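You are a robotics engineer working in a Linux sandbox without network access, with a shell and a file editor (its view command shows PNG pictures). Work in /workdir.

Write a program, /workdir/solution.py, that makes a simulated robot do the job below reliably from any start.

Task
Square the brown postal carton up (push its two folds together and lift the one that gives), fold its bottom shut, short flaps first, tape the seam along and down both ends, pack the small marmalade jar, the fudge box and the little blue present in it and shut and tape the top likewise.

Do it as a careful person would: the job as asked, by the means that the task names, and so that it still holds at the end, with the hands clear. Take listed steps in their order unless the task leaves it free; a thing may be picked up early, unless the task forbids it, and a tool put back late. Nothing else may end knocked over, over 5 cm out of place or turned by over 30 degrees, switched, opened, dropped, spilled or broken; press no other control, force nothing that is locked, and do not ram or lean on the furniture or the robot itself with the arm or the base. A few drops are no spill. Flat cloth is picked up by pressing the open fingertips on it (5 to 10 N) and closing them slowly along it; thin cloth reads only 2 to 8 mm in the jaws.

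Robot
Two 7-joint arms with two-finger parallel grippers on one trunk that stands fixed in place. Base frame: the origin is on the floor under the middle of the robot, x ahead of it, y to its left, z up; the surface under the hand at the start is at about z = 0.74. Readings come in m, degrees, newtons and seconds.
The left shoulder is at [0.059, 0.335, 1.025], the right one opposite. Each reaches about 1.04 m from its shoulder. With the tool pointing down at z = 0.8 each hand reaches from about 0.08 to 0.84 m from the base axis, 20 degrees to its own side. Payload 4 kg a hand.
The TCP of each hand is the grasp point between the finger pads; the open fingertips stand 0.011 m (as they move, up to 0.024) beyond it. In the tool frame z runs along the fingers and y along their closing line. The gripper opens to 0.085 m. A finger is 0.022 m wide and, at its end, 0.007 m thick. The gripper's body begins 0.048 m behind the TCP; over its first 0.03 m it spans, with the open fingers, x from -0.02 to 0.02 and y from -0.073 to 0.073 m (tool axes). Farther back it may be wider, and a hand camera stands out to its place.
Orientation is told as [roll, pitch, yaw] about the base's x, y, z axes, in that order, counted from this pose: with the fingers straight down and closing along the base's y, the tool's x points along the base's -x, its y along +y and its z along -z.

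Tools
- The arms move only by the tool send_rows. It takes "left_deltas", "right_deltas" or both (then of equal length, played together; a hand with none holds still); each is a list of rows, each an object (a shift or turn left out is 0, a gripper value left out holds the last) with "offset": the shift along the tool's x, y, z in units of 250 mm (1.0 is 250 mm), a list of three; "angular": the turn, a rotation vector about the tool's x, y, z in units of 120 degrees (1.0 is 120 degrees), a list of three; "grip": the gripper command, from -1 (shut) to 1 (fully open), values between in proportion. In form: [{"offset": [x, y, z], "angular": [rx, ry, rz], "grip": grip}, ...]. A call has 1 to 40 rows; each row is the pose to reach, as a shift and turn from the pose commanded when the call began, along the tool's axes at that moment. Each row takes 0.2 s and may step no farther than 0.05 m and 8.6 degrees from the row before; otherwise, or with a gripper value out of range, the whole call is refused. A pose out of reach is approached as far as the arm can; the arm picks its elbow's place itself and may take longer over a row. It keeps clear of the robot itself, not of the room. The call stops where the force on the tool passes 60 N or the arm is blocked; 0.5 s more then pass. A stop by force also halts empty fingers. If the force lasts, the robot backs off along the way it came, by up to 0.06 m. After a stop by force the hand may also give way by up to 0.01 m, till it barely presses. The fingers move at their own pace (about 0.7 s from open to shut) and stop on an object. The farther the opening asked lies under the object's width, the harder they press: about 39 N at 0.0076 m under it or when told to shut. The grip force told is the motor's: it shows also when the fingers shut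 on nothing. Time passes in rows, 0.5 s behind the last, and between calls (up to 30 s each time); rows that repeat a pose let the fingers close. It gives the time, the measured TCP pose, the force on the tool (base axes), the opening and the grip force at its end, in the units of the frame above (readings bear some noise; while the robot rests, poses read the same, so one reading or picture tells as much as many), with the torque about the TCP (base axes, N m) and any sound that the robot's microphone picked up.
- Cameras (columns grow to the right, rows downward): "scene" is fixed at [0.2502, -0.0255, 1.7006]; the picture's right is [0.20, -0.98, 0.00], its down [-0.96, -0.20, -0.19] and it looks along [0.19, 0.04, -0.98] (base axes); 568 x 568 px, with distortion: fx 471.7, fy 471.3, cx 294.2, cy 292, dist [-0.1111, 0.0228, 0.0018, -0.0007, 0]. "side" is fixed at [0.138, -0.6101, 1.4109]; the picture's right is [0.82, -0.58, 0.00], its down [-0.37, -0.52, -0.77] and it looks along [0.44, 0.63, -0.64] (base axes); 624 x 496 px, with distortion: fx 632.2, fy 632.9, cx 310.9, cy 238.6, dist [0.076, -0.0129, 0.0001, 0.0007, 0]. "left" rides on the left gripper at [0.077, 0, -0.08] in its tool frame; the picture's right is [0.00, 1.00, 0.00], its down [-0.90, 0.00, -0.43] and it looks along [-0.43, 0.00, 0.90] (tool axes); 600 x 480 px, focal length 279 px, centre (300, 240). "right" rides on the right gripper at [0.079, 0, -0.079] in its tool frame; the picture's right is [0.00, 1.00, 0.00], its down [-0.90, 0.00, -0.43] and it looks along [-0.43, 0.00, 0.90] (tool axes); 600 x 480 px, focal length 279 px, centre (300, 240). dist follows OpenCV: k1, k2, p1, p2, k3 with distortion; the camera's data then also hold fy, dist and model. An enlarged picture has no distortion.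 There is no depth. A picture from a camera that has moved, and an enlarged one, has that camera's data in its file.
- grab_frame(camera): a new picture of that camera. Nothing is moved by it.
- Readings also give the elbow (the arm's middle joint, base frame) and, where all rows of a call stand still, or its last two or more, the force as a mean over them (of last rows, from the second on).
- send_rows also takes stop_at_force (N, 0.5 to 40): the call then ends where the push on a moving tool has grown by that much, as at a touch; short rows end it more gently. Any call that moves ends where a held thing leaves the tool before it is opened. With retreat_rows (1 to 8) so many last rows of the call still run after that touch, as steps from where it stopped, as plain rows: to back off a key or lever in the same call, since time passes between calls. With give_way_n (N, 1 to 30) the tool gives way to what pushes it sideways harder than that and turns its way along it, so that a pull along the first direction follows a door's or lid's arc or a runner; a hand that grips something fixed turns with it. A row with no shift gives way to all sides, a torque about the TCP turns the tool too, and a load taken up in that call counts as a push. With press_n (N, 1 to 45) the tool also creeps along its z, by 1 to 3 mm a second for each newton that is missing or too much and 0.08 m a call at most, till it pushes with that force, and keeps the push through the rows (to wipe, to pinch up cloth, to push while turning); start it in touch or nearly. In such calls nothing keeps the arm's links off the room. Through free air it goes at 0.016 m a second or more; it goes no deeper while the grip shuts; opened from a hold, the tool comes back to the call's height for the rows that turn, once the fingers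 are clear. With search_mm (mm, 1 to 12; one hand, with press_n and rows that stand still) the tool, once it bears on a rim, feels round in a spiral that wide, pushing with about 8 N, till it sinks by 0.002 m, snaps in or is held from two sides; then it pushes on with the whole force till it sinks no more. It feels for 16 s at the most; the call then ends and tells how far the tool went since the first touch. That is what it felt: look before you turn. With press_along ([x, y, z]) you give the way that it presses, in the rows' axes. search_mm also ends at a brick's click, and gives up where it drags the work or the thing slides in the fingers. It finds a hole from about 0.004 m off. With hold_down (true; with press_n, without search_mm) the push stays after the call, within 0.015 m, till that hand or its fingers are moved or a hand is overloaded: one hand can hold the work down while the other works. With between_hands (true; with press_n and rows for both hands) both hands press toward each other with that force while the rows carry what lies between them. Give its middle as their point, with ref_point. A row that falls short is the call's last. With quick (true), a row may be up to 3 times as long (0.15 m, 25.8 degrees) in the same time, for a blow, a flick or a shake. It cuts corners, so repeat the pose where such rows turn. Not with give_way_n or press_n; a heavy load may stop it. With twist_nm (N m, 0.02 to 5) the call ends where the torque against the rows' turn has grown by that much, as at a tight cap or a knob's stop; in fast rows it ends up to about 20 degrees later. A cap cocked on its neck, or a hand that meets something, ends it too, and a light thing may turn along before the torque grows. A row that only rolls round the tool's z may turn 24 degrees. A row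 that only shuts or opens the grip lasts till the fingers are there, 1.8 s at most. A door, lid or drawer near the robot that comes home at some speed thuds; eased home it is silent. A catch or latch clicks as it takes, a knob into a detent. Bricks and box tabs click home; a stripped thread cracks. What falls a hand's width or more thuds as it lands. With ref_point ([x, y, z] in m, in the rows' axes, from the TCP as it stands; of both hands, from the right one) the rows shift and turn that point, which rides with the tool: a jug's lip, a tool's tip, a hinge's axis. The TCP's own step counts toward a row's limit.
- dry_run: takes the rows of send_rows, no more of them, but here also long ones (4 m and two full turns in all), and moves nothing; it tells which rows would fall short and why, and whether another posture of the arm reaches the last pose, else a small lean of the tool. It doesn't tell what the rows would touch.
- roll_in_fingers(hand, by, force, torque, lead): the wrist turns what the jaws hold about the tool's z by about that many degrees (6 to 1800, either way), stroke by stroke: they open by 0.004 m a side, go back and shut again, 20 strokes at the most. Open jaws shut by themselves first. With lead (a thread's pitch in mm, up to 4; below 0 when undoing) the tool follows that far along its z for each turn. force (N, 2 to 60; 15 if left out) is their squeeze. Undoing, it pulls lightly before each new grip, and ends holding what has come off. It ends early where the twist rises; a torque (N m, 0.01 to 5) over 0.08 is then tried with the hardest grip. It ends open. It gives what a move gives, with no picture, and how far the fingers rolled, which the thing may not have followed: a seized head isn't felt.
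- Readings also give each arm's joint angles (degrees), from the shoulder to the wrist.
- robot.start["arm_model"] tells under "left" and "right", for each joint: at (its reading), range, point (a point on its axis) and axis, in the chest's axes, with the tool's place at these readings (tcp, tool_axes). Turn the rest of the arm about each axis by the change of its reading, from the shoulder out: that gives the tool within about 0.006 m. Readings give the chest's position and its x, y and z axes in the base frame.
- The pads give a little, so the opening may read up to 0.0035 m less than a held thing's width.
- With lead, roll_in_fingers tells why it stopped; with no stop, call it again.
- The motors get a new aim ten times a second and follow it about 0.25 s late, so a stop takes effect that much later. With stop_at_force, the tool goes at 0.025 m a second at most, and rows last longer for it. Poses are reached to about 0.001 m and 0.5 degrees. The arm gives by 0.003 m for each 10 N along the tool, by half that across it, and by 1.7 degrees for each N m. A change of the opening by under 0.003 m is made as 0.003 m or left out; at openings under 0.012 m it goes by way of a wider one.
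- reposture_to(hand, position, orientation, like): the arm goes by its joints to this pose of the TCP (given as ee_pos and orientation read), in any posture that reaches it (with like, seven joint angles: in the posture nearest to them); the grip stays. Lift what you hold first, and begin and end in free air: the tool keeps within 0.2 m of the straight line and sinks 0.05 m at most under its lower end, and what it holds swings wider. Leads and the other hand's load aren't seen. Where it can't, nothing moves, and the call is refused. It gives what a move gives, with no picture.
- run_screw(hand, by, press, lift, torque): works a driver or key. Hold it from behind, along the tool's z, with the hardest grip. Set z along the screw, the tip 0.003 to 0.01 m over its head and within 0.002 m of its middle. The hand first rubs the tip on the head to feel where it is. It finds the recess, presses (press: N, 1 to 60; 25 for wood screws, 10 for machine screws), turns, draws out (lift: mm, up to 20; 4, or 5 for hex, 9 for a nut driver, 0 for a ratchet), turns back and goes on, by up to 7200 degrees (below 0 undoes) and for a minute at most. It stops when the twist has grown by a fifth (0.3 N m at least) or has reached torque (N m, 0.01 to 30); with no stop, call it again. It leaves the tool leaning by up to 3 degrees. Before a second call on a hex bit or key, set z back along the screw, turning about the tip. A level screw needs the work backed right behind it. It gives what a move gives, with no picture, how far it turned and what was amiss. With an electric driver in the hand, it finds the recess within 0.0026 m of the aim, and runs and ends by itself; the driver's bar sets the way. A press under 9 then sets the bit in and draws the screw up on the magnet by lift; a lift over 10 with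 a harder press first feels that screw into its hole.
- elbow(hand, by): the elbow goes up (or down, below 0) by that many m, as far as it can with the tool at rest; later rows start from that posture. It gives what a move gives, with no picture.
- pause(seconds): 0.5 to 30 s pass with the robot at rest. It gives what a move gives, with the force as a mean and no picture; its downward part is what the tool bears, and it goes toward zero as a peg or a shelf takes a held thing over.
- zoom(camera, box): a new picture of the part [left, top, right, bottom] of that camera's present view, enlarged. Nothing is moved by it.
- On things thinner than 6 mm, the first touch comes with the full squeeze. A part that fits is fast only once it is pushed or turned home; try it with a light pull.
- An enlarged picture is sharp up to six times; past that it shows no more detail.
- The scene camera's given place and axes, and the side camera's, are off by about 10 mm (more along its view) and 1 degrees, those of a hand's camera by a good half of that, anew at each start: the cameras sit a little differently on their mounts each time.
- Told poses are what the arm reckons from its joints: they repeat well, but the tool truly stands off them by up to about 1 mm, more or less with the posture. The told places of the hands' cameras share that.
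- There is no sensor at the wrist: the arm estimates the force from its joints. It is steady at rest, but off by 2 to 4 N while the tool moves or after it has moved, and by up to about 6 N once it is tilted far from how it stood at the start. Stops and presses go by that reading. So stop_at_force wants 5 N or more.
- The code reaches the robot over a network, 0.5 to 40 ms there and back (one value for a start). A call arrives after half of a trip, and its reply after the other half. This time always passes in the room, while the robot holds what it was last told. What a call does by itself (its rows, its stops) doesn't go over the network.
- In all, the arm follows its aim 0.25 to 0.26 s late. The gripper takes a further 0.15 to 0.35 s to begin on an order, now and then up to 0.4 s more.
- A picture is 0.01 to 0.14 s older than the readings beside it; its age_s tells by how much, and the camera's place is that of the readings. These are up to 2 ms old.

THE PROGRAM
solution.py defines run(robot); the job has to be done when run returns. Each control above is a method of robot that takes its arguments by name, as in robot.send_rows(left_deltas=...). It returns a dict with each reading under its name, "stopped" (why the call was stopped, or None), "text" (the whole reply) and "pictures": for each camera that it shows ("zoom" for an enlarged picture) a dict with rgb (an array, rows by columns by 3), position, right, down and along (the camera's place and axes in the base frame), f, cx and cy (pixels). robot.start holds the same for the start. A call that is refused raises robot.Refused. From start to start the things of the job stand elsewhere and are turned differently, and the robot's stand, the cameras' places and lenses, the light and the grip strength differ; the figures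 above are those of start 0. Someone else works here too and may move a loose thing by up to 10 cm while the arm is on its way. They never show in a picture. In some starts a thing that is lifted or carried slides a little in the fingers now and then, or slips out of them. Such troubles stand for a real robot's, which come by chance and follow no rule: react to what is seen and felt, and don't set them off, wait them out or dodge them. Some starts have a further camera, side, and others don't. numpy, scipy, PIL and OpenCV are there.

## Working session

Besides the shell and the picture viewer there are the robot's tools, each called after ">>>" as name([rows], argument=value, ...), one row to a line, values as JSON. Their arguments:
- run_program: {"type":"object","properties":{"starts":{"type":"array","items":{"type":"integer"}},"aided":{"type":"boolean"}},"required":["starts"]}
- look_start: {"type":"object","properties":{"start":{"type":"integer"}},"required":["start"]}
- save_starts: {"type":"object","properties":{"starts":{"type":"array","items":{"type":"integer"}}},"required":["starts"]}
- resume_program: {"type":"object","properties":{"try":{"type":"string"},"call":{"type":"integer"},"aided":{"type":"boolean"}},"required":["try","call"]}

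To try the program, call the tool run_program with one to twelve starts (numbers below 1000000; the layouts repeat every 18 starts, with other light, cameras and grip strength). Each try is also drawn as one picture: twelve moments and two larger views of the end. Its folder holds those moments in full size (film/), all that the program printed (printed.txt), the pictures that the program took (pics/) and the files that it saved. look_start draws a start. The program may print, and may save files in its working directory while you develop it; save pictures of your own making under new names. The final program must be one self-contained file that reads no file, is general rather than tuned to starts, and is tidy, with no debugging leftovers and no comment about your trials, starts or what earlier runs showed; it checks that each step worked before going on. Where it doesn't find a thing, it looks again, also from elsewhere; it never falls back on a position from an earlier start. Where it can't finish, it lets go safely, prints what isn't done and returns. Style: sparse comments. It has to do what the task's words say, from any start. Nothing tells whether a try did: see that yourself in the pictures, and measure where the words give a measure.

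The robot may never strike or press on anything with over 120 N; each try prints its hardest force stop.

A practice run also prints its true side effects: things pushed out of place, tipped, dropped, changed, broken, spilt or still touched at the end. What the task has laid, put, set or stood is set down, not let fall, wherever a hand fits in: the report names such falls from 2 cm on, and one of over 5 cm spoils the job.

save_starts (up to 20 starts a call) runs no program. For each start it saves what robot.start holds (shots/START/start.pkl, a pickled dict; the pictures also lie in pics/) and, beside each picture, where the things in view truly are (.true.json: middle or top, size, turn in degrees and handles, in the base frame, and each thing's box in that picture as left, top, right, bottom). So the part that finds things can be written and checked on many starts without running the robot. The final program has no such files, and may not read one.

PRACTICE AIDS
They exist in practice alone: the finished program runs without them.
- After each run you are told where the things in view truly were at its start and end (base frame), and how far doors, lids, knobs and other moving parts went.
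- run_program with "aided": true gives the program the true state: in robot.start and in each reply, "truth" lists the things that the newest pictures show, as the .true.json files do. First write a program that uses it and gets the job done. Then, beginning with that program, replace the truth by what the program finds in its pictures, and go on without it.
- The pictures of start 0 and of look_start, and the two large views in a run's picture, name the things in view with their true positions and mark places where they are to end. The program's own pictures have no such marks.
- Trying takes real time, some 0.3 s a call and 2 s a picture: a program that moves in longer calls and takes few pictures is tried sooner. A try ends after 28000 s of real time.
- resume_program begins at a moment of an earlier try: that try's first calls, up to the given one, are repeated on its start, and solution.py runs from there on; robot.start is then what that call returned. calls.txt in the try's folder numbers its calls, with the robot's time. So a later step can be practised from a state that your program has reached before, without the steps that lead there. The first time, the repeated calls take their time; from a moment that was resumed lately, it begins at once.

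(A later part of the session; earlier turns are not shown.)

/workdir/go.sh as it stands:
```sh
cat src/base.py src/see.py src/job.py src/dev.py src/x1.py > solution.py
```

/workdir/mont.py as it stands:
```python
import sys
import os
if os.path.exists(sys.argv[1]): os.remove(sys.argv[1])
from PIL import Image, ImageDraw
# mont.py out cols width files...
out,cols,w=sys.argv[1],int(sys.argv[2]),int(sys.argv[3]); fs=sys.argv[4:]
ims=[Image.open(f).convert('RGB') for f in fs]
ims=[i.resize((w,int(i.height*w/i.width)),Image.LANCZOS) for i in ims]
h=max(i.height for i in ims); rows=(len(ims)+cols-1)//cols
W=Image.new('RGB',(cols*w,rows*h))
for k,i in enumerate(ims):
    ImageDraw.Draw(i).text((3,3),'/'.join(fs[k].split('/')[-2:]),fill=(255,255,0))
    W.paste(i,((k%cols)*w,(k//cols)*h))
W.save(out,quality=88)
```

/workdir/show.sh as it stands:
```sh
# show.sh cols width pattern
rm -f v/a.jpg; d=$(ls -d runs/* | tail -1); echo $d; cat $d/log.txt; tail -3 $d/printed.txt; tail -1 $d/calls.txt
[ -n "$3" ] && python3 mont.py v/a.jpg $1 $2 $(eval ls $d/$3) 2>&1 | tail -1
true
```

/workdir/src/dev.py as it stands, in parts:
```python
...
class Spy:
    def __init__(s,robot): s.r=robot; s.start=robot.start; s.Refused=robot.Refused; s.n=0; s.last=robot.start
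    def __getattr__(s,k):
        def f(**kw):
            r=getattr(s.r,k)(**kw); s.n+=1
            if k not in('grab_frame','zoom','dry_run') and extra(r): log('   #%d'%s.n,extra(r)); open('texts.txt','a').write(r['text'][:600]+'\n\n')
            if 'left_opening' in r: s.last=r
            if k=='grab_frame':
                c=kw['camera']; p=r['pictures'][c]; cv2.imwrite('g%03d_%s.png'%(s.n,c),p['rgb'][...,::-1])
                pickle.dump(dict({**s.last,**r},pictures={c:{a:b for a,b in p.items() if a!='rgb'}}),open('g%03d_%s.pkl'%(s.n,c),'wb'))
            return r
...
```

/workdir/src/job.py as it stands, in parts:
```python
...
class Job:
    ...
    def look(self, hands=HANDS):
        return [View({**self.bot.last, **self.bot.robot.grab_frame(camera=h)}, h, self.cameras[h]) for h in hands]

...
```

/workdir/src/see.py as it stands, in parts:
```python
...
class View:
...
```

>>> run_program(starts=[0,3,7,8,13,16], aided=true)

```text
start 0: the program crashed; ended at 3 s after 4 calls; force stops 0; side effects: none; picture: runs/047_start0/film.png
truly, at the start (base frame, m): brown postal carton middle [0.445, -0.061, 0.742], turned -125.0 degrees; small marmalade jar middle [0.358, 0.213, 0.772], turned 83.0 degrees; brown postal carton inside top [0.404, -0.033, 0.818], turned -125.0 degrees; fudge box middle [0.437, 0.204, 0.76], turned 86.0 degrees; little blue present middle [0.516, 0.195, 0.762], turned 81.0 degrees; red present tray middle [0.437, 0.204, 0.746], turned 83.0 degrees; brown postal carton back wall middle [0.359, -0.184, 0.751], turned to 178.0 degrees (shut 90.0, open 0.0); brown postal carton left wall middle [0.462, -0.036, 0.748], turned to 2.0 degrees (shut 90.0, open 0.0); brown postal carton back top flap middle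 [0.436, -0.238, 0.751], turned to 0.0 degrees (shut 90.0, open 0.0); brown postal carton left top flap middle [0.536, -0.088, 0.748], turned to 0.0 degrees (shut 90.0, open 0.0); brown postal carton front top flap middle [0.522, -0.114, 0.742], turned to 0.0 degrees (shut 90.0, open 0.0); brown postal carton right wall middle [0.342, -0.209, 0.744], turned to 2.0 degrees (shut 90.0, open 0.0); brown postal carton right top flap middle [0.416, -0.26, 0.744], turned to -0.0 degrees (shut 90.0, open 0.0); brown postal carton back bottom flap middle [0.282, -0.13, 0.751], turned to 0.0 degrees (shut 90.0, open 0.0); brown postal carton left bottom flap middle [0.388, 0.015, 0.748], turned to 0.0 degrees (shut 90.0, open 0.0); brown postal carton front bottom flap middle [0.368, -0.007, 0.742], turned to 0.0 degrees (shut 90.0, open 0.0)
truly, at the end (base frame, m): small marmalade jar middle [0.358, 0.213, 0.772], turned 83.0 degrees; brown postal carton inside top [0.404, -0.033, 0.818], turned -125.0 degrees; fudge box middle [0.437, 0.204, 0.76], turned 86.0 degrees; little blue present middle [0.516, 0.195, 0.762], turned 81.0 degrees; brown postal carton left wall middle [0.462, -0.036, 0.748], turned to 2.0 degrees (shut 90.0, open 0.0); brown postal carton left bottom flap middle [0.388, 0.015, 0.748], turned to 0.0 degrees (shut 90.0, open 0.0); red tape gun middle [0.398, -0.561, 0.769], turned 1.0 degrees; brown postal carton front bottom flap middle [0.368, -0.007, 0.742], turned to 0.0 degrees (shut 90.0, open 0.0); brown postal carton left top flap middle [0.536, -0.088, 0.748], turned to 0.0 degrees (shut 90.0, open 0.0); brown postal carton front top flap middle [0.522, -0.114, 0.742], turned to 0.0 degrees (shut 90.0, open 0.0); brown postal carton right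 top flap middle [0.416, -0.26, 0.744], turned to -0.0 degrees (shut 90.0, open 0.0); brown postal carton back top flap middle [0.436, -0.238, 0.751], turned to 0.0 degrees (shut 90.0, open 0.0); red present tray middle [0.437, 0.204, 0.746], turned 83.0 degrees; brown postal carton back wall middle [0.359, -0.184, 0.751], turned to 178.0 degrees (shut 90.0, open 0.0); brown postal carton back bottom flap middle [0.282, -0.13, 0.751], turned to 0.0 degrees (shut 90.0, open 0.0); brown postal carton right wall middle [0.342, -0.209, 0.744], turned to 2.0 degrees (shut 90.0, open 0.0)
truly, parts that move: brown postal carton back wall turns from 90 (shut) to 0 (open) degrees: 178 at the start, 178 to 178 on the way, 178 at the end; brown postal carton left wall turns from 90 (shut) to 0 (open) degrees: 2 at the start, 2 to 2 on the way, 2 at the end; brown postal carton back top flap turns from 90 (shut) to 0 (open) degrees: 0 at the start, 0 to 0 on the way, 0 at the end; brown postal carton left top flap turns from 90 (shut) to 0 (open) degrees: 0 at the start, 0 to 0 on the way, 0 at the end; brown postal carton front top flap turns from 90 (shut) to 0 (open) degrees: 0 at the start, 0 to 0 on the way, 0 at the end; brown postal carton right wall turns from 90 (shut) to 0 (open) degrees: 2 at the start, 2 to 2 on the way, 2 at the end; brown postal carton right top flap turns from 90 (shut) to 0 (open) degrees: -0 at the start, -0 to -0 on the way, -0 at the end; brown postal carton back bottom flap turns from 90 (shut) to 0 (open) degrees: 0 at the start, 0 to 0 on the way, 0 at the end
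Traceback (most recent call last):
  File "solution.py", line 842, in run
    F,V=j.survey(); joints(bot)
        ~~~~~~~~^^
  File "solution.py", line 527, in survey
    views = self.look()
  File "solution.py", line 521, in look
    return [View(self.bot.robot.grab_frame(camera=h), h, self.cameras[h]) for h in hands]
            ~~~~^^^^^^^^^^^^^^^^^^^^^^^^^^^^^^^^^^^^^^^^^^^^^^^^^^^^^^^^^
  File "solution.py", line 354, in __init__
    w = reply[hand + "_opening"] / 2
        ~~~~~^^^^^^^^^^^^^^^^^^^
KeyError: 'left_opening'

start 3: the program crashed; ended at 2 s after 4 calls; force stops 0; side effects: none; picture: runs/047_start3/film.png
truly, at the start (base frame, m): brown postal carton middle [0.384, -0.184, 0.742], turned -104.0 degrees; small marmalade jar middle [0.332, 0.063, 0.772], turned 122.0 degrees; brown postal carton inside top [0.335, -0.173, 0.818], turned -104.0 degrees; fudge box middle [0.4, 0.105, 0.76], turned 125.0 degrees; little blue present middle [0.467, 0.148, 0.762], turned 120.0 degrees; brown postal carton back top flap middle [0.439, -0.352, 0.751], turned to 0.0 degrees (shut 90.0, open 0.0); red present tray middle [0.4, 0.105, 0.746], turned 122.0 degrees; brown postal carton back wall middle [0.348, -0.33, 0.751], turned to 178.0 degrees (shut 90.0, open 0.0); brown postal carton front top flap middle [0.475, -0.207, 0.742], turned to 0.0 degrees (shut 90.0, open 0.0); carton leaflet middle [0.729, -0.222, 0.873], turned -102.0 degrees; brown postal carton left top flap middle [0.478, -0.177, 0.748], turned to 0.0 degrees (shut 90.0, open 0.0); brown postal carton left wall middle [0.391, -0.155, 0.748], turned to 2.0 degrees (shut 90.0, open 0.0); brown postal carton back bottom flap middle [0.256, -0.307, 0.751],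 turned to 0.0 degrees (shut 90.0, open 0.0); red tape gun middle [0.393, -0.651, 0.769], turned 15.0 degrees; brown postal carton front bottom flap middle [0.292, -0.162, 0.742], turned to 0.0 degrees (shut 90.0, open 0.0); brown postal carton left bottom flap middle [0.303, -0.134, 0.748], turned to 0.0 degrees (shut 90.0, open 0.0)
truly, at the end (base frame, m): brown postal carton middle [0.384, -0.184, 0.742], turned -104.0 degrees; small marmalade jar middle [0.332, 0.063, 0.772], turned 122.0 degrees; brown postal carton inside top [0.335, -0.173, 0.818], turned -104.0 degrees; fudge box middle [0.4, 0.105, 0.76], turned 125.0 degrees; little blue present middle [0.467, 0.148, 0.762], turned 120.0 degrees; brown postal carton back top flap middle [0.439, -0.352, 0.751], turned to 0.0 degrees (shut 90.0, open 0.0); red present tray middle [0.4, 0.105, 0.746], turned 122.0 degrees; brown postal carton back wall middle [0.348, -0.33, 0.751], turned to 178.0 degrees (shut 90.0, open 0.0); brown postal carton left wall middle [0.391, -0.155, 0.748], turned to 2.0 degrees (shut 90.0, open 0.0); brown postal carton left top flap middle [0.478, -0.177, 0.748], turned to 0.0 degrees (shut 90.0, open 0.0); red tape gun middle [0.393, -0.651, 0.769], turned 15.0 degrees; brown postal carton left bottom flap middle [0.303, -0.134, 0.748], turned to 0.0 degrees (shut 90.0, open 0.0); brown postal carton front top flap middle [0.475, -0.207, 0.742], turned to 0.0 degrees (shut 90.0, open 0.0); brown postal carton back bottom flap middle [0.256, -0.307, 0.751], turned to 0.0 degrees (shut 90.0, open 0.0); brown postal carton front bottom flap middle [0.292, -0.162, 0.742], turned to 0.0 degrees (shut 90.0, open 0.0); carton leaflet middle [0.729, -0.222, 0.873], turned -102.0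 degrees
truly, parts that move: brown postal carton back top flap turns from 90 (shut) to 0 (open) degrees: 0 at the start, 0 to 0 on the way, 0 at the end; brown postal carton back wall turns from 90 (shut) to 0 (open) degrees: 178 at the start, 178 to 178 on the way, 178 at the end; brown postal carton front top flap turns from 90 (shut) to 0 (open) degrees: 0 at the start, 0 to 0 on the way, 0 at the end; brown postal carton left top flap turns from 90 (shut) to 0 (open) degrees: 0 at the start, 0 to 0 on the way, 0 at the end; brown postal carton left wall turns from 90 (shut) to 0 (open) degrees: 2 at the start, 2 to 2 on the way, 2 at the end; brown postal carton back bottom flap turns from 90 (shut) to 0 (open) degrees: 0 at the start, 0 to 0 on the way, 0 at the end; brown postal carton front bottom flap turns from 90 (shut) to 0 (open) degrees: 0 at the start, 0 to 0 on the way, 0 at the end; brown postal carton left bottom flap turns from 90 (shut) to 0 (open) degrees: 0 at the start, 0 to 0 on the way, 0 at the end
Traceback (most recent call last):
  File "solution.py", line 842, in run
    F,V=j.survey(); joints(bot)
        ~~~~~~~~^^
  File "solution.py", line 527, in survey
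    views = self.look()
  File "solution.py", line 521, in look
    return [View(self.bot.robot.grab_frame(camera=h), h, self.cameras[h]) for h in hands]
            ~~~~^^^^^^^^^^^^^^^^^^^^^^^^^^^^^^^^^^^^^^^^^^^^^^^^^^^^^^^^^
  File "solution.py", line 354, in __init__
    w = reply[hand + "_opening"] / 2
        ~~~~~^^^^^^^^^^^^^^^^^^^
KeyError: 'left_opening'

start 7: the program crashed; ended at 2 s after 4 calls; force stops 0; side effects: none; picture: runs/047_start7/film.png
truly, at the start (base frame, m): brown postal carton middle [0.4, -0.215, 0.742], turned -90.0 degrees; small marmalade jar middle [0.358, 0.057, 0.772], turned -164.0 degrees; brown postal carton inside top [0.35, -0.215, 0.818], turned -90.0 degrees; fudge box middle [0.336, 0.134, 0.76], turned -161.0 degrees; little blue present middle [0.314, 0.211, 0.762], turned -166.0 degrees; red present tray middle [0.336, 0.134, 0.746], turned -164.0 degrees; brown postal carton back top flap middle [0.494, -0.365, 0.751], turned to 0.0 degrees (shut 90.0, open 0.0); brown postal carton back wall middle [0.4, -0.365, 0.751], turned to 178.0 degrees (shut 90.0, open 0.0); brown postal carton front top flap middle [0.494, -0.215, 0.742], turned to 0.0 degrees (shut 90.0, open 0.0); brown postal carton left top flap middle [0.49, -0.185, 0.748], turned to 0.0 degrees (shut 90.0, open 0.0); brown postal carton left wall middle [0.4, -0.185, 0.748], turned to 2.0 degrees (shut 90.0, open 0.0); brown postal carton right top flap middle [0.49, -0.395, 0.744], turned to -0.0 degrees (shut 90.0, open 0.0); brown postal carton right wall middle [0.4, -0.395, 0.744], turned to 2.0 degrees (shut 90.0, open 0.0); brown postal carton back bottom flap middle [0.306, -0.365, 0.751], turned to 0.0 degrees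 (shut 90.0, open 0.0); brown postal carton front bottom flap middle [0.306, -0.215, 0.742], turned to 0.0 degrees (shut 90.0, open 0.0); brown postal carton left bottom flap middle [0.31, -0.185, 0.748], turned to 0.0 degrees (shut 90.0, open 0.0)
truly, at the end (base frame, m): brown postal carton middle [0.4, -0.215, 0.742], turned -90.0 degrees; small marmalade jar middle [0.358, 0.057, 0.772], turned -164.0 degrees; brown postal carton inside top [0.35, -0.215, 0.818], turned -90.0 degrees; fudge box middle [0.336, 0.134, 0.76], turned -161.0 degrees; little blue present middle [0.314, 0.211, 0.762], turned -166.0 degrees; brown postal carton back top flap middle [0.494, -0.365, 0.751], turned to 0.0 degrees (shut 90.0, open 0.0); brown postal carton right top flap middle [0.49, -0.395, 0.744], turned to -0.0 degrees (shut 90.0, open 0.0); brown postal carton back wall middle [0.4, -0.365, 0.751], turned to 178.0 degrees (shut 90.0, open 0.0); brown postal carton right wall middle [0.4, -0.395, 0.744], turned to 2.0 degrees (shut 90.0, open 0.0); brown postal carton back bottom flap middle [0.306, -0.365, 0.751], turned to 0.0 degrees (shut 90.0, open 0.0); red tape gun middle [0.42, -0.61, 0.769], turned 0.0 degrees; brown postal carton right bottom flap middle [0.31, -0.395, 0.744], turned to -0.0 degrees (shut 90.0, open 0.0); red present tray middle [0.336, 0.134, 0.746], turned -164.0 degrees; brown postal carton left top flap middle [0.49, -0.185, 0.748], turned to 0.0 degrees (shut 90.0, open 0.0); brown postal carton left wall middle [0.4, -0.185, 0.748], turned to 2.0 degrees (shut 90.0, open 0.0); brown postal carton front top flap middle [0.494, -0.215, 0.742], turned to 0.0 degrees (shut 90.0, open 0.0)
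truly, parts that move: brown postal carton back top flap turns from 90 (shut) to 0 (open) degrees: 0 at the start, 0 to 0 on the way, 0 at the end; brown postal carton back wall turns from 90 (shut) to 0 (open) degrees: 178 at the start, 178 to 178 on the way, 178 at the end; brown postal carton front top flap turns from 90 (shut) to 0 (open) degrees: 0 at the start, 0 to 0 on the way, 0 at the end; brown postal carton left top flap turns from 90 (shut) to 0 (open) degrees: 0 at the start, 0 to 0 on the way, 0 at the end; brown postal carton left wall turns from 90 (shut) to 0 (open) degrees: 2 at the start, 2 to 2 on the way, 2 at the end; brown postal carton right top flap turns from 90 (shut) to 0 (open) degrees: -0 at the start, -0 to -0 on the way, -0 at the end; brown postal carton right wall turns from 90 (shut) to 0 (open) degrees: 2 at the start, 2 to 2 on the way, 2 at the end; brown postal carton back bottom flap turns from 90 (shut) to 0 (open) degrees: 0 at the start, 0 to 0 on the way, 0 at the end
Traceback (most recent call last):
  File "solution.py", line 842, in run
    F,V=j.survey(); joints(bot)
        ~~~~~~~~^^
  File "solution.py", line 527, in survey
    views = self.look()
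  File "solution.py", line 521, in look
    return [View(self.bot.robot.grab_frame(camera=h), h, self.cameras[h]) for h in hands]
            ~~~~^^^^^^^^^^^^^^^^^^^^^^^^^^^^^^^^^^^^^^^^^^^^^^^^^^^^^^^^^
  File "solution.py", line 354, in __init__
    w = reply[hand + "_opening"] / 2
        ~~~~~^^^^^^^^^^^^^^^^^^^
KeyError: 'left_opening'

start 8: the program crashed; ended at 3 s after 4 calls; force stops 0; side effects: none; picture: runs/047_start8/film.png
truly, at the start (base frame, m): brown postal carton middle [0.364, -0.075, 0.742], turned -86.0 degrees; small marmalade jar middle [0.323, 0.216, 0.772], turned 109.0 degrees; brown postal carton inside top [0.315, -0.078, 0.818], turned -86.0 degrees; fudge box middle [0.399, 0.242, 0.76], turned 112.0 degrees; little blue present middle [0.474, 0.268, 0.762], turned 107.0 degrees; red present tray middle [0.399, 0.242, 0.746], turned 109.0 degrees; brown postal carton back top flap middle [0.468, -0.217, 0.751], turned to 0.0 degrees (shut 90.0, open 0.0); brown postal carton back wall middle [0.375, -0.224, 0.751], turned to 178.0 degrees (shut 90.0, open 0.0); brown postal carton front top flap middle [0.458, -0.068, 0.742], turned to 0.0 degrees (shut 90.0, open 0.0); brown postal carton left top flap middle [0.452, -0.038, 0.748], turned to 0.0 degrees (shut 90.0, open 0.0); brown postal carton right top flap middle [0.467, -0.248, 0.744], turned to -0.0 degrees (shut 90.0, open 0.0); brown postal carton left wall middle [0.362, -0.045, 0.748], turned to 2.0 degrees (shut 90.0, open 0.0); brown postal carton right wall middle [0.377, -0.254, 0.744], turned to 2.0 degrees (shut 90.0, open 0.0); brown postal carton back bottom flap middle [0.281, -0.231, 0.751], turned to 0.0 degrees (shut 90.0, open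 0.0); brown postal carton front bottom flap middle [0.271, -0.081, 0.742], turned to 0.0 degrees (shut 90.0, open 0.0); brown postal carton left bottom flap middle [0.272, -0.051, 0.748], turned to 0.0 degrees (shut 90.0, open 0.0)
truly, at the end (base frame, m): small marmalade jar middle [0.323, 0.216, 0.772], turned 109.0 degrees; brown postal carton inside top [0.315, -0.078, 0.818], turned -86.0 degrees; fudge box middle [0.399, 0.242, 0.76], turned 112.0 degrees; little blue present middle [0.474, 0.268, 0.762], turned 107.0 degrees; red tape gun middle [0.415, -0.517, 0.769], turned 10.0 degrees; brown postal carton left top flap middle [0.452, -0.038, 0.748], turned to 0.0 degrees (shut 90.0, open 0.0); brown postal carton front top flap middle [0.458, -0.068, 0.742], turned to 0.0 degrees (shut 90.0, open 0.0); brown postal carton left wall middle [0.362, -0.045, 0.748], turned to 2.0 degrees (shut 90.0, open 0.0); brown postal carton right top flap middle [0.467, -0.248, 0.744], turned to -0.0 degrees (shut 90.0, open 0.0); brown postal carton right wall middle [0.377, -0.254, 0.744], turned to 2.0 degrees (shut 90.0, open 0.0); brown postal carton back top flap middle [0.468, -0.217, 0.751], turned to 0.0 degrees (shut 90.0, open 0.0); brown postal carton left bottom flap middle [0.272, -0.051, 0.748], turned to 0.0 degrees (shut 90.0, open 0.0); brown postal carton back wall middle [0.375, -0.224, 0.751], turned to 178.0 degrees (shut 90.0, open 0.0); brown postal carton front bottom flap middle [0.271, -0.081, 0.742], turned to 0.0 degrees (shut 90.0, open 0.0); brown postal carton right bottom flap middle [0.287, -0.261, 0.744], turned to -0.0 degrees (shut 90.0, open 0.0); red present tray middle [0.399, 0.242, 0.746], turned 109.0 degrees
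truly, parts that move: brown postal carton back top flap turns from 90 (shut) to 0 (open) degrees: 0 at the start, 0 to 0 on the way, 0 at the end; brown postal carton back wall turns from 90 (shut) to 0 (open) degrees: 178 at the start, 178 to 178 on the way, 178 at the end; brown postal carton front top flap turns from 90 (shut) to 0 (open) degrees: 0 at the start, 0 to 0 on the way, 0 at the end; brown postal carton left top flap turns from 90 (shut) to 0 (open) degrees: 0 at the start, 0 to 0 on the way, 0 at the end; brown postal carton right top flap turns from 90 (shut) to 0 (open) degrees: -0 at the start, -0 to -0 on the way, -0 at the end; brown postal carton left wall turns from 90 (shut) to 0 (open) degrees: 2 at the start, 2 to 2 on the way, 2 at the end; brown postal carton right wall turns from 90 (shut) to 0 (open) degrees: 2 at the start, 2 to 2 on the way, 2 at the end; brown postal carton back bottom flap turns from 90 (shut) to 0 (open) degrees: 0 at the start, 0 to 0 on the way, 0 at the end
Traceback (most recent call last):
  File "solution.py", line 842, in run
    F,V=j.survey(); joints(bot)
        ~~~~~~~~^^
  File "solution.py", line 527, in survey
    views = self.look()
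  File "solution.py", line 521, in look
    return [View(self.bot.robot.grab_frame(camera=h), h, self.cameras[h]) for h in hands]
            ~~~~^^^^^^^^^^^^^^^^^^^^^^^^^^^^^^^^^^^^^^^^^^^^^^^^^^^^^^^^^
  File "solution.py", line 354, in __init__
    w = reply[hand + "_opening"] / 2
        ~~~~~^^^^^^^^^^^^^^^^^^^
KeyError: 'left_opening'

start 13: the program crashed; ended at 2 s after 4 calls; force stops 0; side effects: none; picture: runs/047_start13/film.png
truly, at the start (base frame, m): brown postal carton middle [0.333, -0.223, 0.742], turned -95.0 degrees; small marmalade jar middle [0.357, 0.124, 0.772], turned 46.0 degrees; brown postal carton inside top [0.283, -0.218, 0.818], turned -95.0 degrees; fudge box middle [0.414, 0.068, 0.76], turned 49.0 degrees; little blue present middle [0.471, 0.013, 0.762], turned 44.0 degrees; red tape gun middle [0.431, -0.559, 0.769], turned 1.0 degrees; red present tray middle [0.414, 0.068, 0.746], turned 46.0 degrees; brown postal carton right top flap middle [0.406, -0.41, 0.744], turned to -0.0 degrees (shut 90.0, open 0.0); brown postal carton back top flap middle [0.413, -0.381, 0.751], turned to 0.0 degrees (shut 90.0, open 0.0); brown postal carton right wall middle [0.316, -0.402, 0.744], turned to 2.0 degrees (shut 90.0, open 0.0); brown postal carton back wall middle [0.319, -0.372, 0.751], turned to 178.0 degrees (shut 90.0, open 0.0); carton leaflet middle [0.775, -0.181, 0.873], turned -91.0 degrees; brown postal carton left top flap middle [0.425, -0.201, 0.748], turned to 0.0 degrees (shut 90.0, open 0.0); brown postal carton front top flap middle [0.426, -0.231, 0.742], turned to 0.0 degrees (shut 90.0, open 0.0); brown postal carton right bottom flap middle [0.227, -0.394, 0.744], turned to -0.0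 degrees (shut 90.0, open 0.0); brown postal carton back bottom flap middle [0.226, -0.364, 0.751], turned to 0.0 degrees (shut 90.0, open 0.0)
truly, at the end (base frame, m): brown postal carton middle [0.333, -0.223, 0.742], turned -95.0 degrees; small marmalade jar middle [0.357, 0.124, 0.772], turned 46.0 degrees; brown postal carton inside top [0.283, -0.218, 0.818], turned -95.0 degrees; fudge box middle [0.414, 0.068, 0.76], turned 49.0 degrees; little blue present middle [0.471, 0.013, 0.762], turned 44.0 degrees; brown postal carton back top flap middle [0.413, -0.381, 0.751], turned to 0.0 degrees (shut 90.0, open 0.0); brown postal carton right top flap middle [0.406, -0.41, 0.744], turned to -0.0 degrees (shut 90.0, open 0.0); red tape gun middle [0.431, -0.559, 0.769], turned 1.0 degrees; red present tray middle [0.414, 0.068, 0.746], turned 46.0 degrees; brown postal carton back wall middle [0.319, -0.372, 0.751], turned to 178.0 degrees (shut 90.0, open 0.0); brown postal carton right wall middle [0.316, -0.402, 0.744], turned to 2.0 degrees (shut 90.0, open 0.0); brown postal carton front top flap middle [0.426, -0.231, 0.742], turned to 0.0 degrees (shut 90.0, open 0.0); brown postal carton left top flap middle [0.425, -0.201, 0.748], turned to 0.0 degrees (shut 90.0, open 0.0); brown postal carton back bottom flap middle [0.226, -0.364, 0.751], turned to 0.0 degrees (shut 90.0, open 0.0); brown postal carton right bottom flap middle [0.227, -0.394, 0.744], turned to -0.0 degrees (shut 90.0, open 0.0); brown postal carton left wall middle [0.336, -0.193, 0.748], turned to 2.0 degrees (shut 90.0, open 0.0)
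truly, parts that move: brown postal carton right top flap turns from 90 (shut) to 0 (open) degrees: -0 at the start, -0 to -0 on the way, -0 at the end; brown postal carton back top flap turns from 90 (shut) to 0 (open) degrees: 0 at the start, 0 to 0 on the way, 0 at the end; brown postal carton right wall turns from 90 (shut) to 0 (open) degrees: 2 at the start, 2 to 2 on the way, 2 at the end; brown postal carton back wall turns from 90 (shut) to 0 (open) degrees: 178 at the start, 178 to 178 on the way, 178 at the end; brown postal carton left top flap turns from 90 (shut) to 0 (open) degrees: 0 at the start, 0 to 0 on the way, 0 at the end; brown postal carton front top flap turns from 90 (shut) to 0 (open) degrees: 0 at the start, 0 to 0 on the way, 0 at the end; brown postal carton right bottom flap turns from 90 (shut) to 0 (open) degrees: -0 at the start, -0 to -0 on the way, -0 at the end; brown postal carton back bottom flap turns from 90 (shut) to 0 (open) degrees: 0 at the start, 0 to 0 on the way, 0 at the end
Traceback (most recent call last):
  File "solution.py", line 842, in run
    F,V=j.survey(); joints(bot)
        ~~~~~~~~^^
  File "solution.py", line 527, in survey
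    views = self.look()
  File "solution.py", line 521, in look
    return [View(self.bot.robot.grab_frame(camera=h), h, self.cameras[h]) for h in hands]
            ~~~~^^^^^^^^^^^^^^^^^^^^^^^^^^^^^^^^^^^^^^^^^^^^^^^^^^^^^^^^^
  File "solution.py", line 354, in __init__
    w = reply[hand + "_opening"] / 2
        ~~~~~^^^^^^^^^^^^^^^^^^^
KeyError: 'left_opening'

start 16: the program crashed; ended at 3 s after 4 calls; force stops 0; side effects: none; picture: runs/047_start16/film.png
truly, at the start (base frame, m): brown postal carton middle [0.469, -0.112, 0.742], turned -94.0 degrees; small marmalade jar middle [0.526, 0.227, 0.772], turned 158.0 degrees; brown postal carton inside top [0.419, -0.109, 0.818], turned -94.0 degrees; fudge box middle [0.557, 0.301, 0.76], turned 161.0 degrees; little blue present middle [0.587, 0.375, 0.762], turned 156.0 degrees; brown postal carton front top flap middle [0.563, -0.118, 0.742], turned to 0.0 degrees (shut 90.0, open 0.0); brown postal carton back top flap middle [0.553, -0.268, 0.751], turned to 0.0 degrees (shut 90.0, open 0.0); brown postal carton left top flap middle [0.561, -0.088, 0.748], turned to 0.0 degrees (shut 90.0, open 0.0); brown postal carton back wall middle [0.459, -0.261, 0.751], turned to 178.0 degrees (shut 90.0, open 0.0); brown postal carton left wall middle [0.471, -0.082, 0.748], turned to 2.0 degrees (shut 90.0, open 0.0); red present tray middle [0.557, 0.301, 0.746], turned 158.0 degrees; brown postal carton right top flap middle [0.547, -0.297, 0.744], turned to -0.0 degrees (shut 90.0, open 0.0); brown postal carton front bottom flap middle [0.375, -0.106, 0.742], turned to 0.0 degrees (shut 90.0, open 0.0); brown postal carton left bottom flap middle [0.381, -0.076, 0.748], turned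 to 0.0 degrees (shut 90.0, open 0.0); brown postal carton back bottom flap middle [0.365, -0.255, 0.751], turned to 0.0 degrees (shut 90.0, open 0.0); carton leaflet middle [0.81, -0.12, 0.873], turned -90.0 degrees
truly, at the end (base frame, m): brown postal carton middle [0.469, -0.112, 0.742], turned -94.0 degrees; small marmalade jar middle [0.526, 0.227, 0.772], turned 158.0 degrees; brown postal carton inside top [0.419, -0.109, 0.818], turned -94.0 degrees; fudge box middle [0.557, 0.301, 0.76], turned 161.0 degrees; little blue present middle [0.587, 0.375, 0.762], turned 156.0 degrees; red tape gun middle [0.47, -0.459, 0.769], turned 0.0 degrees; brown postal carton left wall middle [0.471, -0.082, 0.748], turned to 2.0 degrees (shut 90.0, open 0.0); brown postal carton left bottom flap middle [0.381, -0.076, 0.748], turned to 0.0 degrees (shut 90.0, open 0.0); brown postal carton left top flap middle [0.561, -0.088, 0.748], turned to 0.0 degrees (shut 90.0, open 0.0); brown postal carton back wall middle [0.459, -0.261, 0.751], turned to 178.0 degrees (shut 90.0, open 0.0); brown postal carton right top flap middle [0.547, -0.297, 0.744], turned to -0.0 degrees (shut 90.0, open 0.0); brown postal carton front bottom flap middle [0.375, -0.106, 0.742], turned to 0.0 degrees (shut 90.0, open 0.0); brown postal carton back top flap middle [0.553, -0.268, 0.751], turned to 0.0 degrees (shut 90.0, open 0.0); brown postal carton back bottom flap middle [0.365, -0.255, 0.751], turned to 0.0 degrees (shut 90.0, open 0.0); brown postal carton front top flap middle [0.563, -0.118, 0.742], turned to 0.0 degrees (shut 90.0, open 0.0); carton leaflet middle [0.81, -0.12, 0.873], turned -90.0 degrees
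truly, parts that move: brown postal carton front top flap turns from 90 (shut) to 0 (open) degrees: 0 at the start, 0 to 0 on the way, 0 at the end; brown postal carton back top flap turns from 90 (shut) to 0 (open) degrees: 0 at the start, 0 to 0 on the way, 0 at the end; brown postal carton left top flap turns from 90 (shut) to 0 (open) degrees: 0 at the start, 0 to 0 on the way, 0 at the end; brown postal carton back wall turns from 90 (shut) to 0 (open) degrees: 178 at the start, 178 to 178 on the way, 178 at the end; brown postal carton left wall turns from 90 (shut) to 0 (open) degrees: 2 at the start, 2 to 2 on the way, 2 at the end; brown postal carton right top flap turns from 90 (shut) to 0 (open) degrees: -0 at the start, -0 to -0 on the way, -0 at the end; brown postal carton front bottom flap turns from 90 (shut) to 0 (open) degrees: 0 at the start, 0 to 0 on the way, 0 at the end; brown postal carton left bottom flap turns from 90 (shut) to 0 (open) degrees: 0 at the start, 0 to 0 on the way, 0 at the end
Traceback (most recent call last):
  File "solution.py", line 842, in run
    F,V=j.survey(); joints(bot)
        ~~~~~~~~^^
  File "solution.py", line 527, in survey
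    views = self.look()
  File "solution.py", line 521, in look
    return [View(self.bot.robot.grab_frame(camera=h), h, self.cameras[h]) for h in hands]
            ~~~~^^^^^^^^^^^^^^^^^^^^^^^^^^^^^^^^^^^^^^^^^^^^^^^^^^^^^^^^^
  File "solution.py", line 354, in __init__
    w = reply[hand + "_opening"] / 2
        ~~~~~^^^^^^^^^^^^^^^^^^^
KeyError: 'left_opening'
```

```bash
cd /workdir; for d in $(ls -d runs/* | tail -6); do echo $d; cat $d/log.txt | cut -c1-200; done
```

```text
runs/047_start0
runs/047_start13
runs/047_start16
runs/047_start3
runs/047_start7
runs/047_start8
```

```bash
cd /workdir
python3 - <<'E'
s=open('src/job.py').read()
s=s.replace('''[View(self.bot.robot.grab_frame(camera=h), h, self.cameras[h]) for h in hands]''','''[View({**self.bot.last, **self.bot.robot.grab_frame(camera=h)}, h, self.cameras[h]) for h in hands]''')
open('src/job.py','w').write(s)
s=open('src/dev.py').read()
s=s.replace("pickle.dump(dict(r,pictures=","pickle.dump(dict({**s.last,**r},pictures=").replace("s.n=0\n","s.n=0; s.last=robot.start\n").replace("            if k=='grab_frame':","            if 'left_opening' in r: s.last=r\n            if k=='grab_frame':")
open('src/dev.py','w').write(s)
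E
sh go.sh
```

```text
(no output)
```

>>> run_program(starts=[0], aided=true)

```text
start 0: the program ran to its end; ended at 28 s after 20 calls; force stops 0; side effects: none; picture: runs/048_start0/film.png
truly, at the start (base frame, m): brown postal carton middle [0.445, -0.061, 0.742], turned -125.0 degrees; small marmalade jar middle [0.358, 0.213, 0.772], turned 83.0 degrees; brown postal carton inside top [0.404, -0.033, 0.818], turned -125.0 degrees; fudge box middle [0.437, 0.204, 0.76], turned 86.0 degrees; little blue present middle [0.516, 0.195, 0.762], turned 81.0 degrees; red present tray middle [0.437, 0.204, 0.746], turned 83.0 degrees; brown postal carton back wall middle [0.359, -0.184, 0.751], turned to 178.0 degrees (shut 90.0, open 0.0); brown postal carton left wall middle [0.462, -0.036, 0.748], turned to 2.0 degrees (shut 90.0, open 0.0); brown postal carton back top flap middle [0.436, -0.238, 0.751], turned to 0.0 degrees (shut 90.0, open 0.0); brown postal carton left top flap middle [0.536, -0.088, 0.748], turned to 0.0 degrees (shut 90.0, open 0.0); brown postal carton front top flap middle [0.522, -0.114, 0.742], turned to 0.0 degrees (shut 90.0, open 0.0); brown postal carton right wall middle [0.342, -0.209, 0.744], turned to 2.0 degrees (shut 90.0, open 0.0); brown postal carton right top flap middle [0.416, -0.26, 0.744], turned to -0.0 degrees (shut 90.0, open 0.0); brown postal carton back bottom flap middle [0.282, -0.13, 0.751], turned to 0.0 degrees (shut 90.0, open 0.0); brown postal carton left bottom flap middle [0.388, 0.015, 0.748], turned to 0.0 degrees (shut 90.0, open 0.0); brown postal carton front bottom flap middle [0.368, -0.007, 0.742], turned to 0.0 degrees (shut 90.0, open 0.0)
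truly, at the end (base frame, m): brown postal carton middle [0.445, -0.061, 0.742], turned -125.0 degrees; small marmalade jar middle [0.358, 0.213, 0.772], turned 83.0 degrees; brown postal carton inside top [0.404, -0.033, 0.818], turned -125.0 degrees; fudge box middle [0.437, 0.204, 0.76], turned 86.0 degrees; little blue present middle [0.516, 0.195, 0.762], turned 81.0 degrees; red present tray middle [0.437, 0.204, 0.746], turned 83.0 degrees; red tape gun middle [0.398, -0.561, 0.769], turned 1.0 degrees; brown postal carton left bottom flap middle [0.388, 0.015, 0.748], turned to 0.0 degrees (shut 90.0, open 0.0); brown postal carton left wall middle [0.462, -0.036, 0.748], turned to 2.0 degrees (shut 90.0, open 0.0); brown postal carton front bottom flap middle [0.368, -0.007, 0.742], turned to 0.0 degrees (shut 90.0, open 0.0); brown postal carton left top flap middle [0.536, -0.088, 0.748], turned to 0.0 degrees (shut 90.0, open 0.0); brown postal carton right top flap middle [0.416, -0.26, 0.744], turned to -0.0 degrees (shut 90.0, open 0.0); brown postal carton front top flap middle [0.522, -0.114, 0.742], turned to 0.0 degrees (shut 90.0, open 0.0); brown postal carton back top flap middle [0.436, -0.238, 0.751], turned to 0.0 degrees (shut 90.0, open 0.0); brown postal carton right wall middle [0.342, -0.209, 0.744], turned to 2.0 degrees (shut 90.0, open 0.0); brown postal carton back wall middle [0.359, -0.184, 0.751], turned to 178.0 degrees (shut 90.0, open 0.0)
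truly, parts that move: brown postal carton back wall turns from 90 (shut) to 0 (open) degrees: 178 at the start, 178 to 178 on the way, 178 at the end; brown postal carton left wall turns from 90 (shut) to 0 (open) degrees: 2 at the start, 2 to 2 on the way, 2 at the end; brown postal carton back top flap turns from 90 (shut) to 0 (open) degrees: 0 at the start, 0 to 0 on the way, 0 at the end; brown postal carton left top flap turns from 90 (shut) to 0 (open) degrees: 0 at the start, 0 to 0 on the way, 0 at the end; brown postal carton front top flap turns from 90 (shut) to 0 (open) degrees: 0 at the start, 0 to 0 on the way, 0 at the end; brown postal carton right wall turns from 90 (shut) to 0 (open) degrees: 2 at the start, 2 to 2 on the way, 2 at the end; brown postal carton right top flap turns from 90 (shut) to 0 (open) degrees: -0 at the start, -0 to -0 on the way, -0 at the end; brown postal carton back bottom flap turns from 90 (shut) to 0 (open) degrees: 0 at the start, 0 to 0 on the way, 0 at the end
```

```bash
cd /workdir; bash show.sh 4 400 'g*.png' | cut -c1-250
```

```text
runs/048_start0
survey 0.7650802 0.9644 [0.401, -0.1229, 0.741, -34.6883, -0.0008, -0.0002, -0.0013, 0.3526, 0.3308, -0.0573, 0.0029, 0.0089, -0.0025, -0.3566, 0.3856, 0.0394]
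   q [23, 2, -29, 105, 24, 59, -62] [-102, -42, -44, 118, -50, 83, 65]
gun [0.375, -0.577] 1.0 0.6963 [0.376, -0.577] 2.0 0.816
jar [0.357, 0.2094] -2.5 0.7601 [0.3552, 0.2102] -2.5 0.7651
fudge box [0.435, 0.2013] -94.0 0.4942 [0.435, 0.2023] 86.5 0.7565
present [0.5143, 0.1936] -98.5789 0.6414 [0.5147, 0.1934] 81.4286 0.7573
20 28.4 s grab_frame
```

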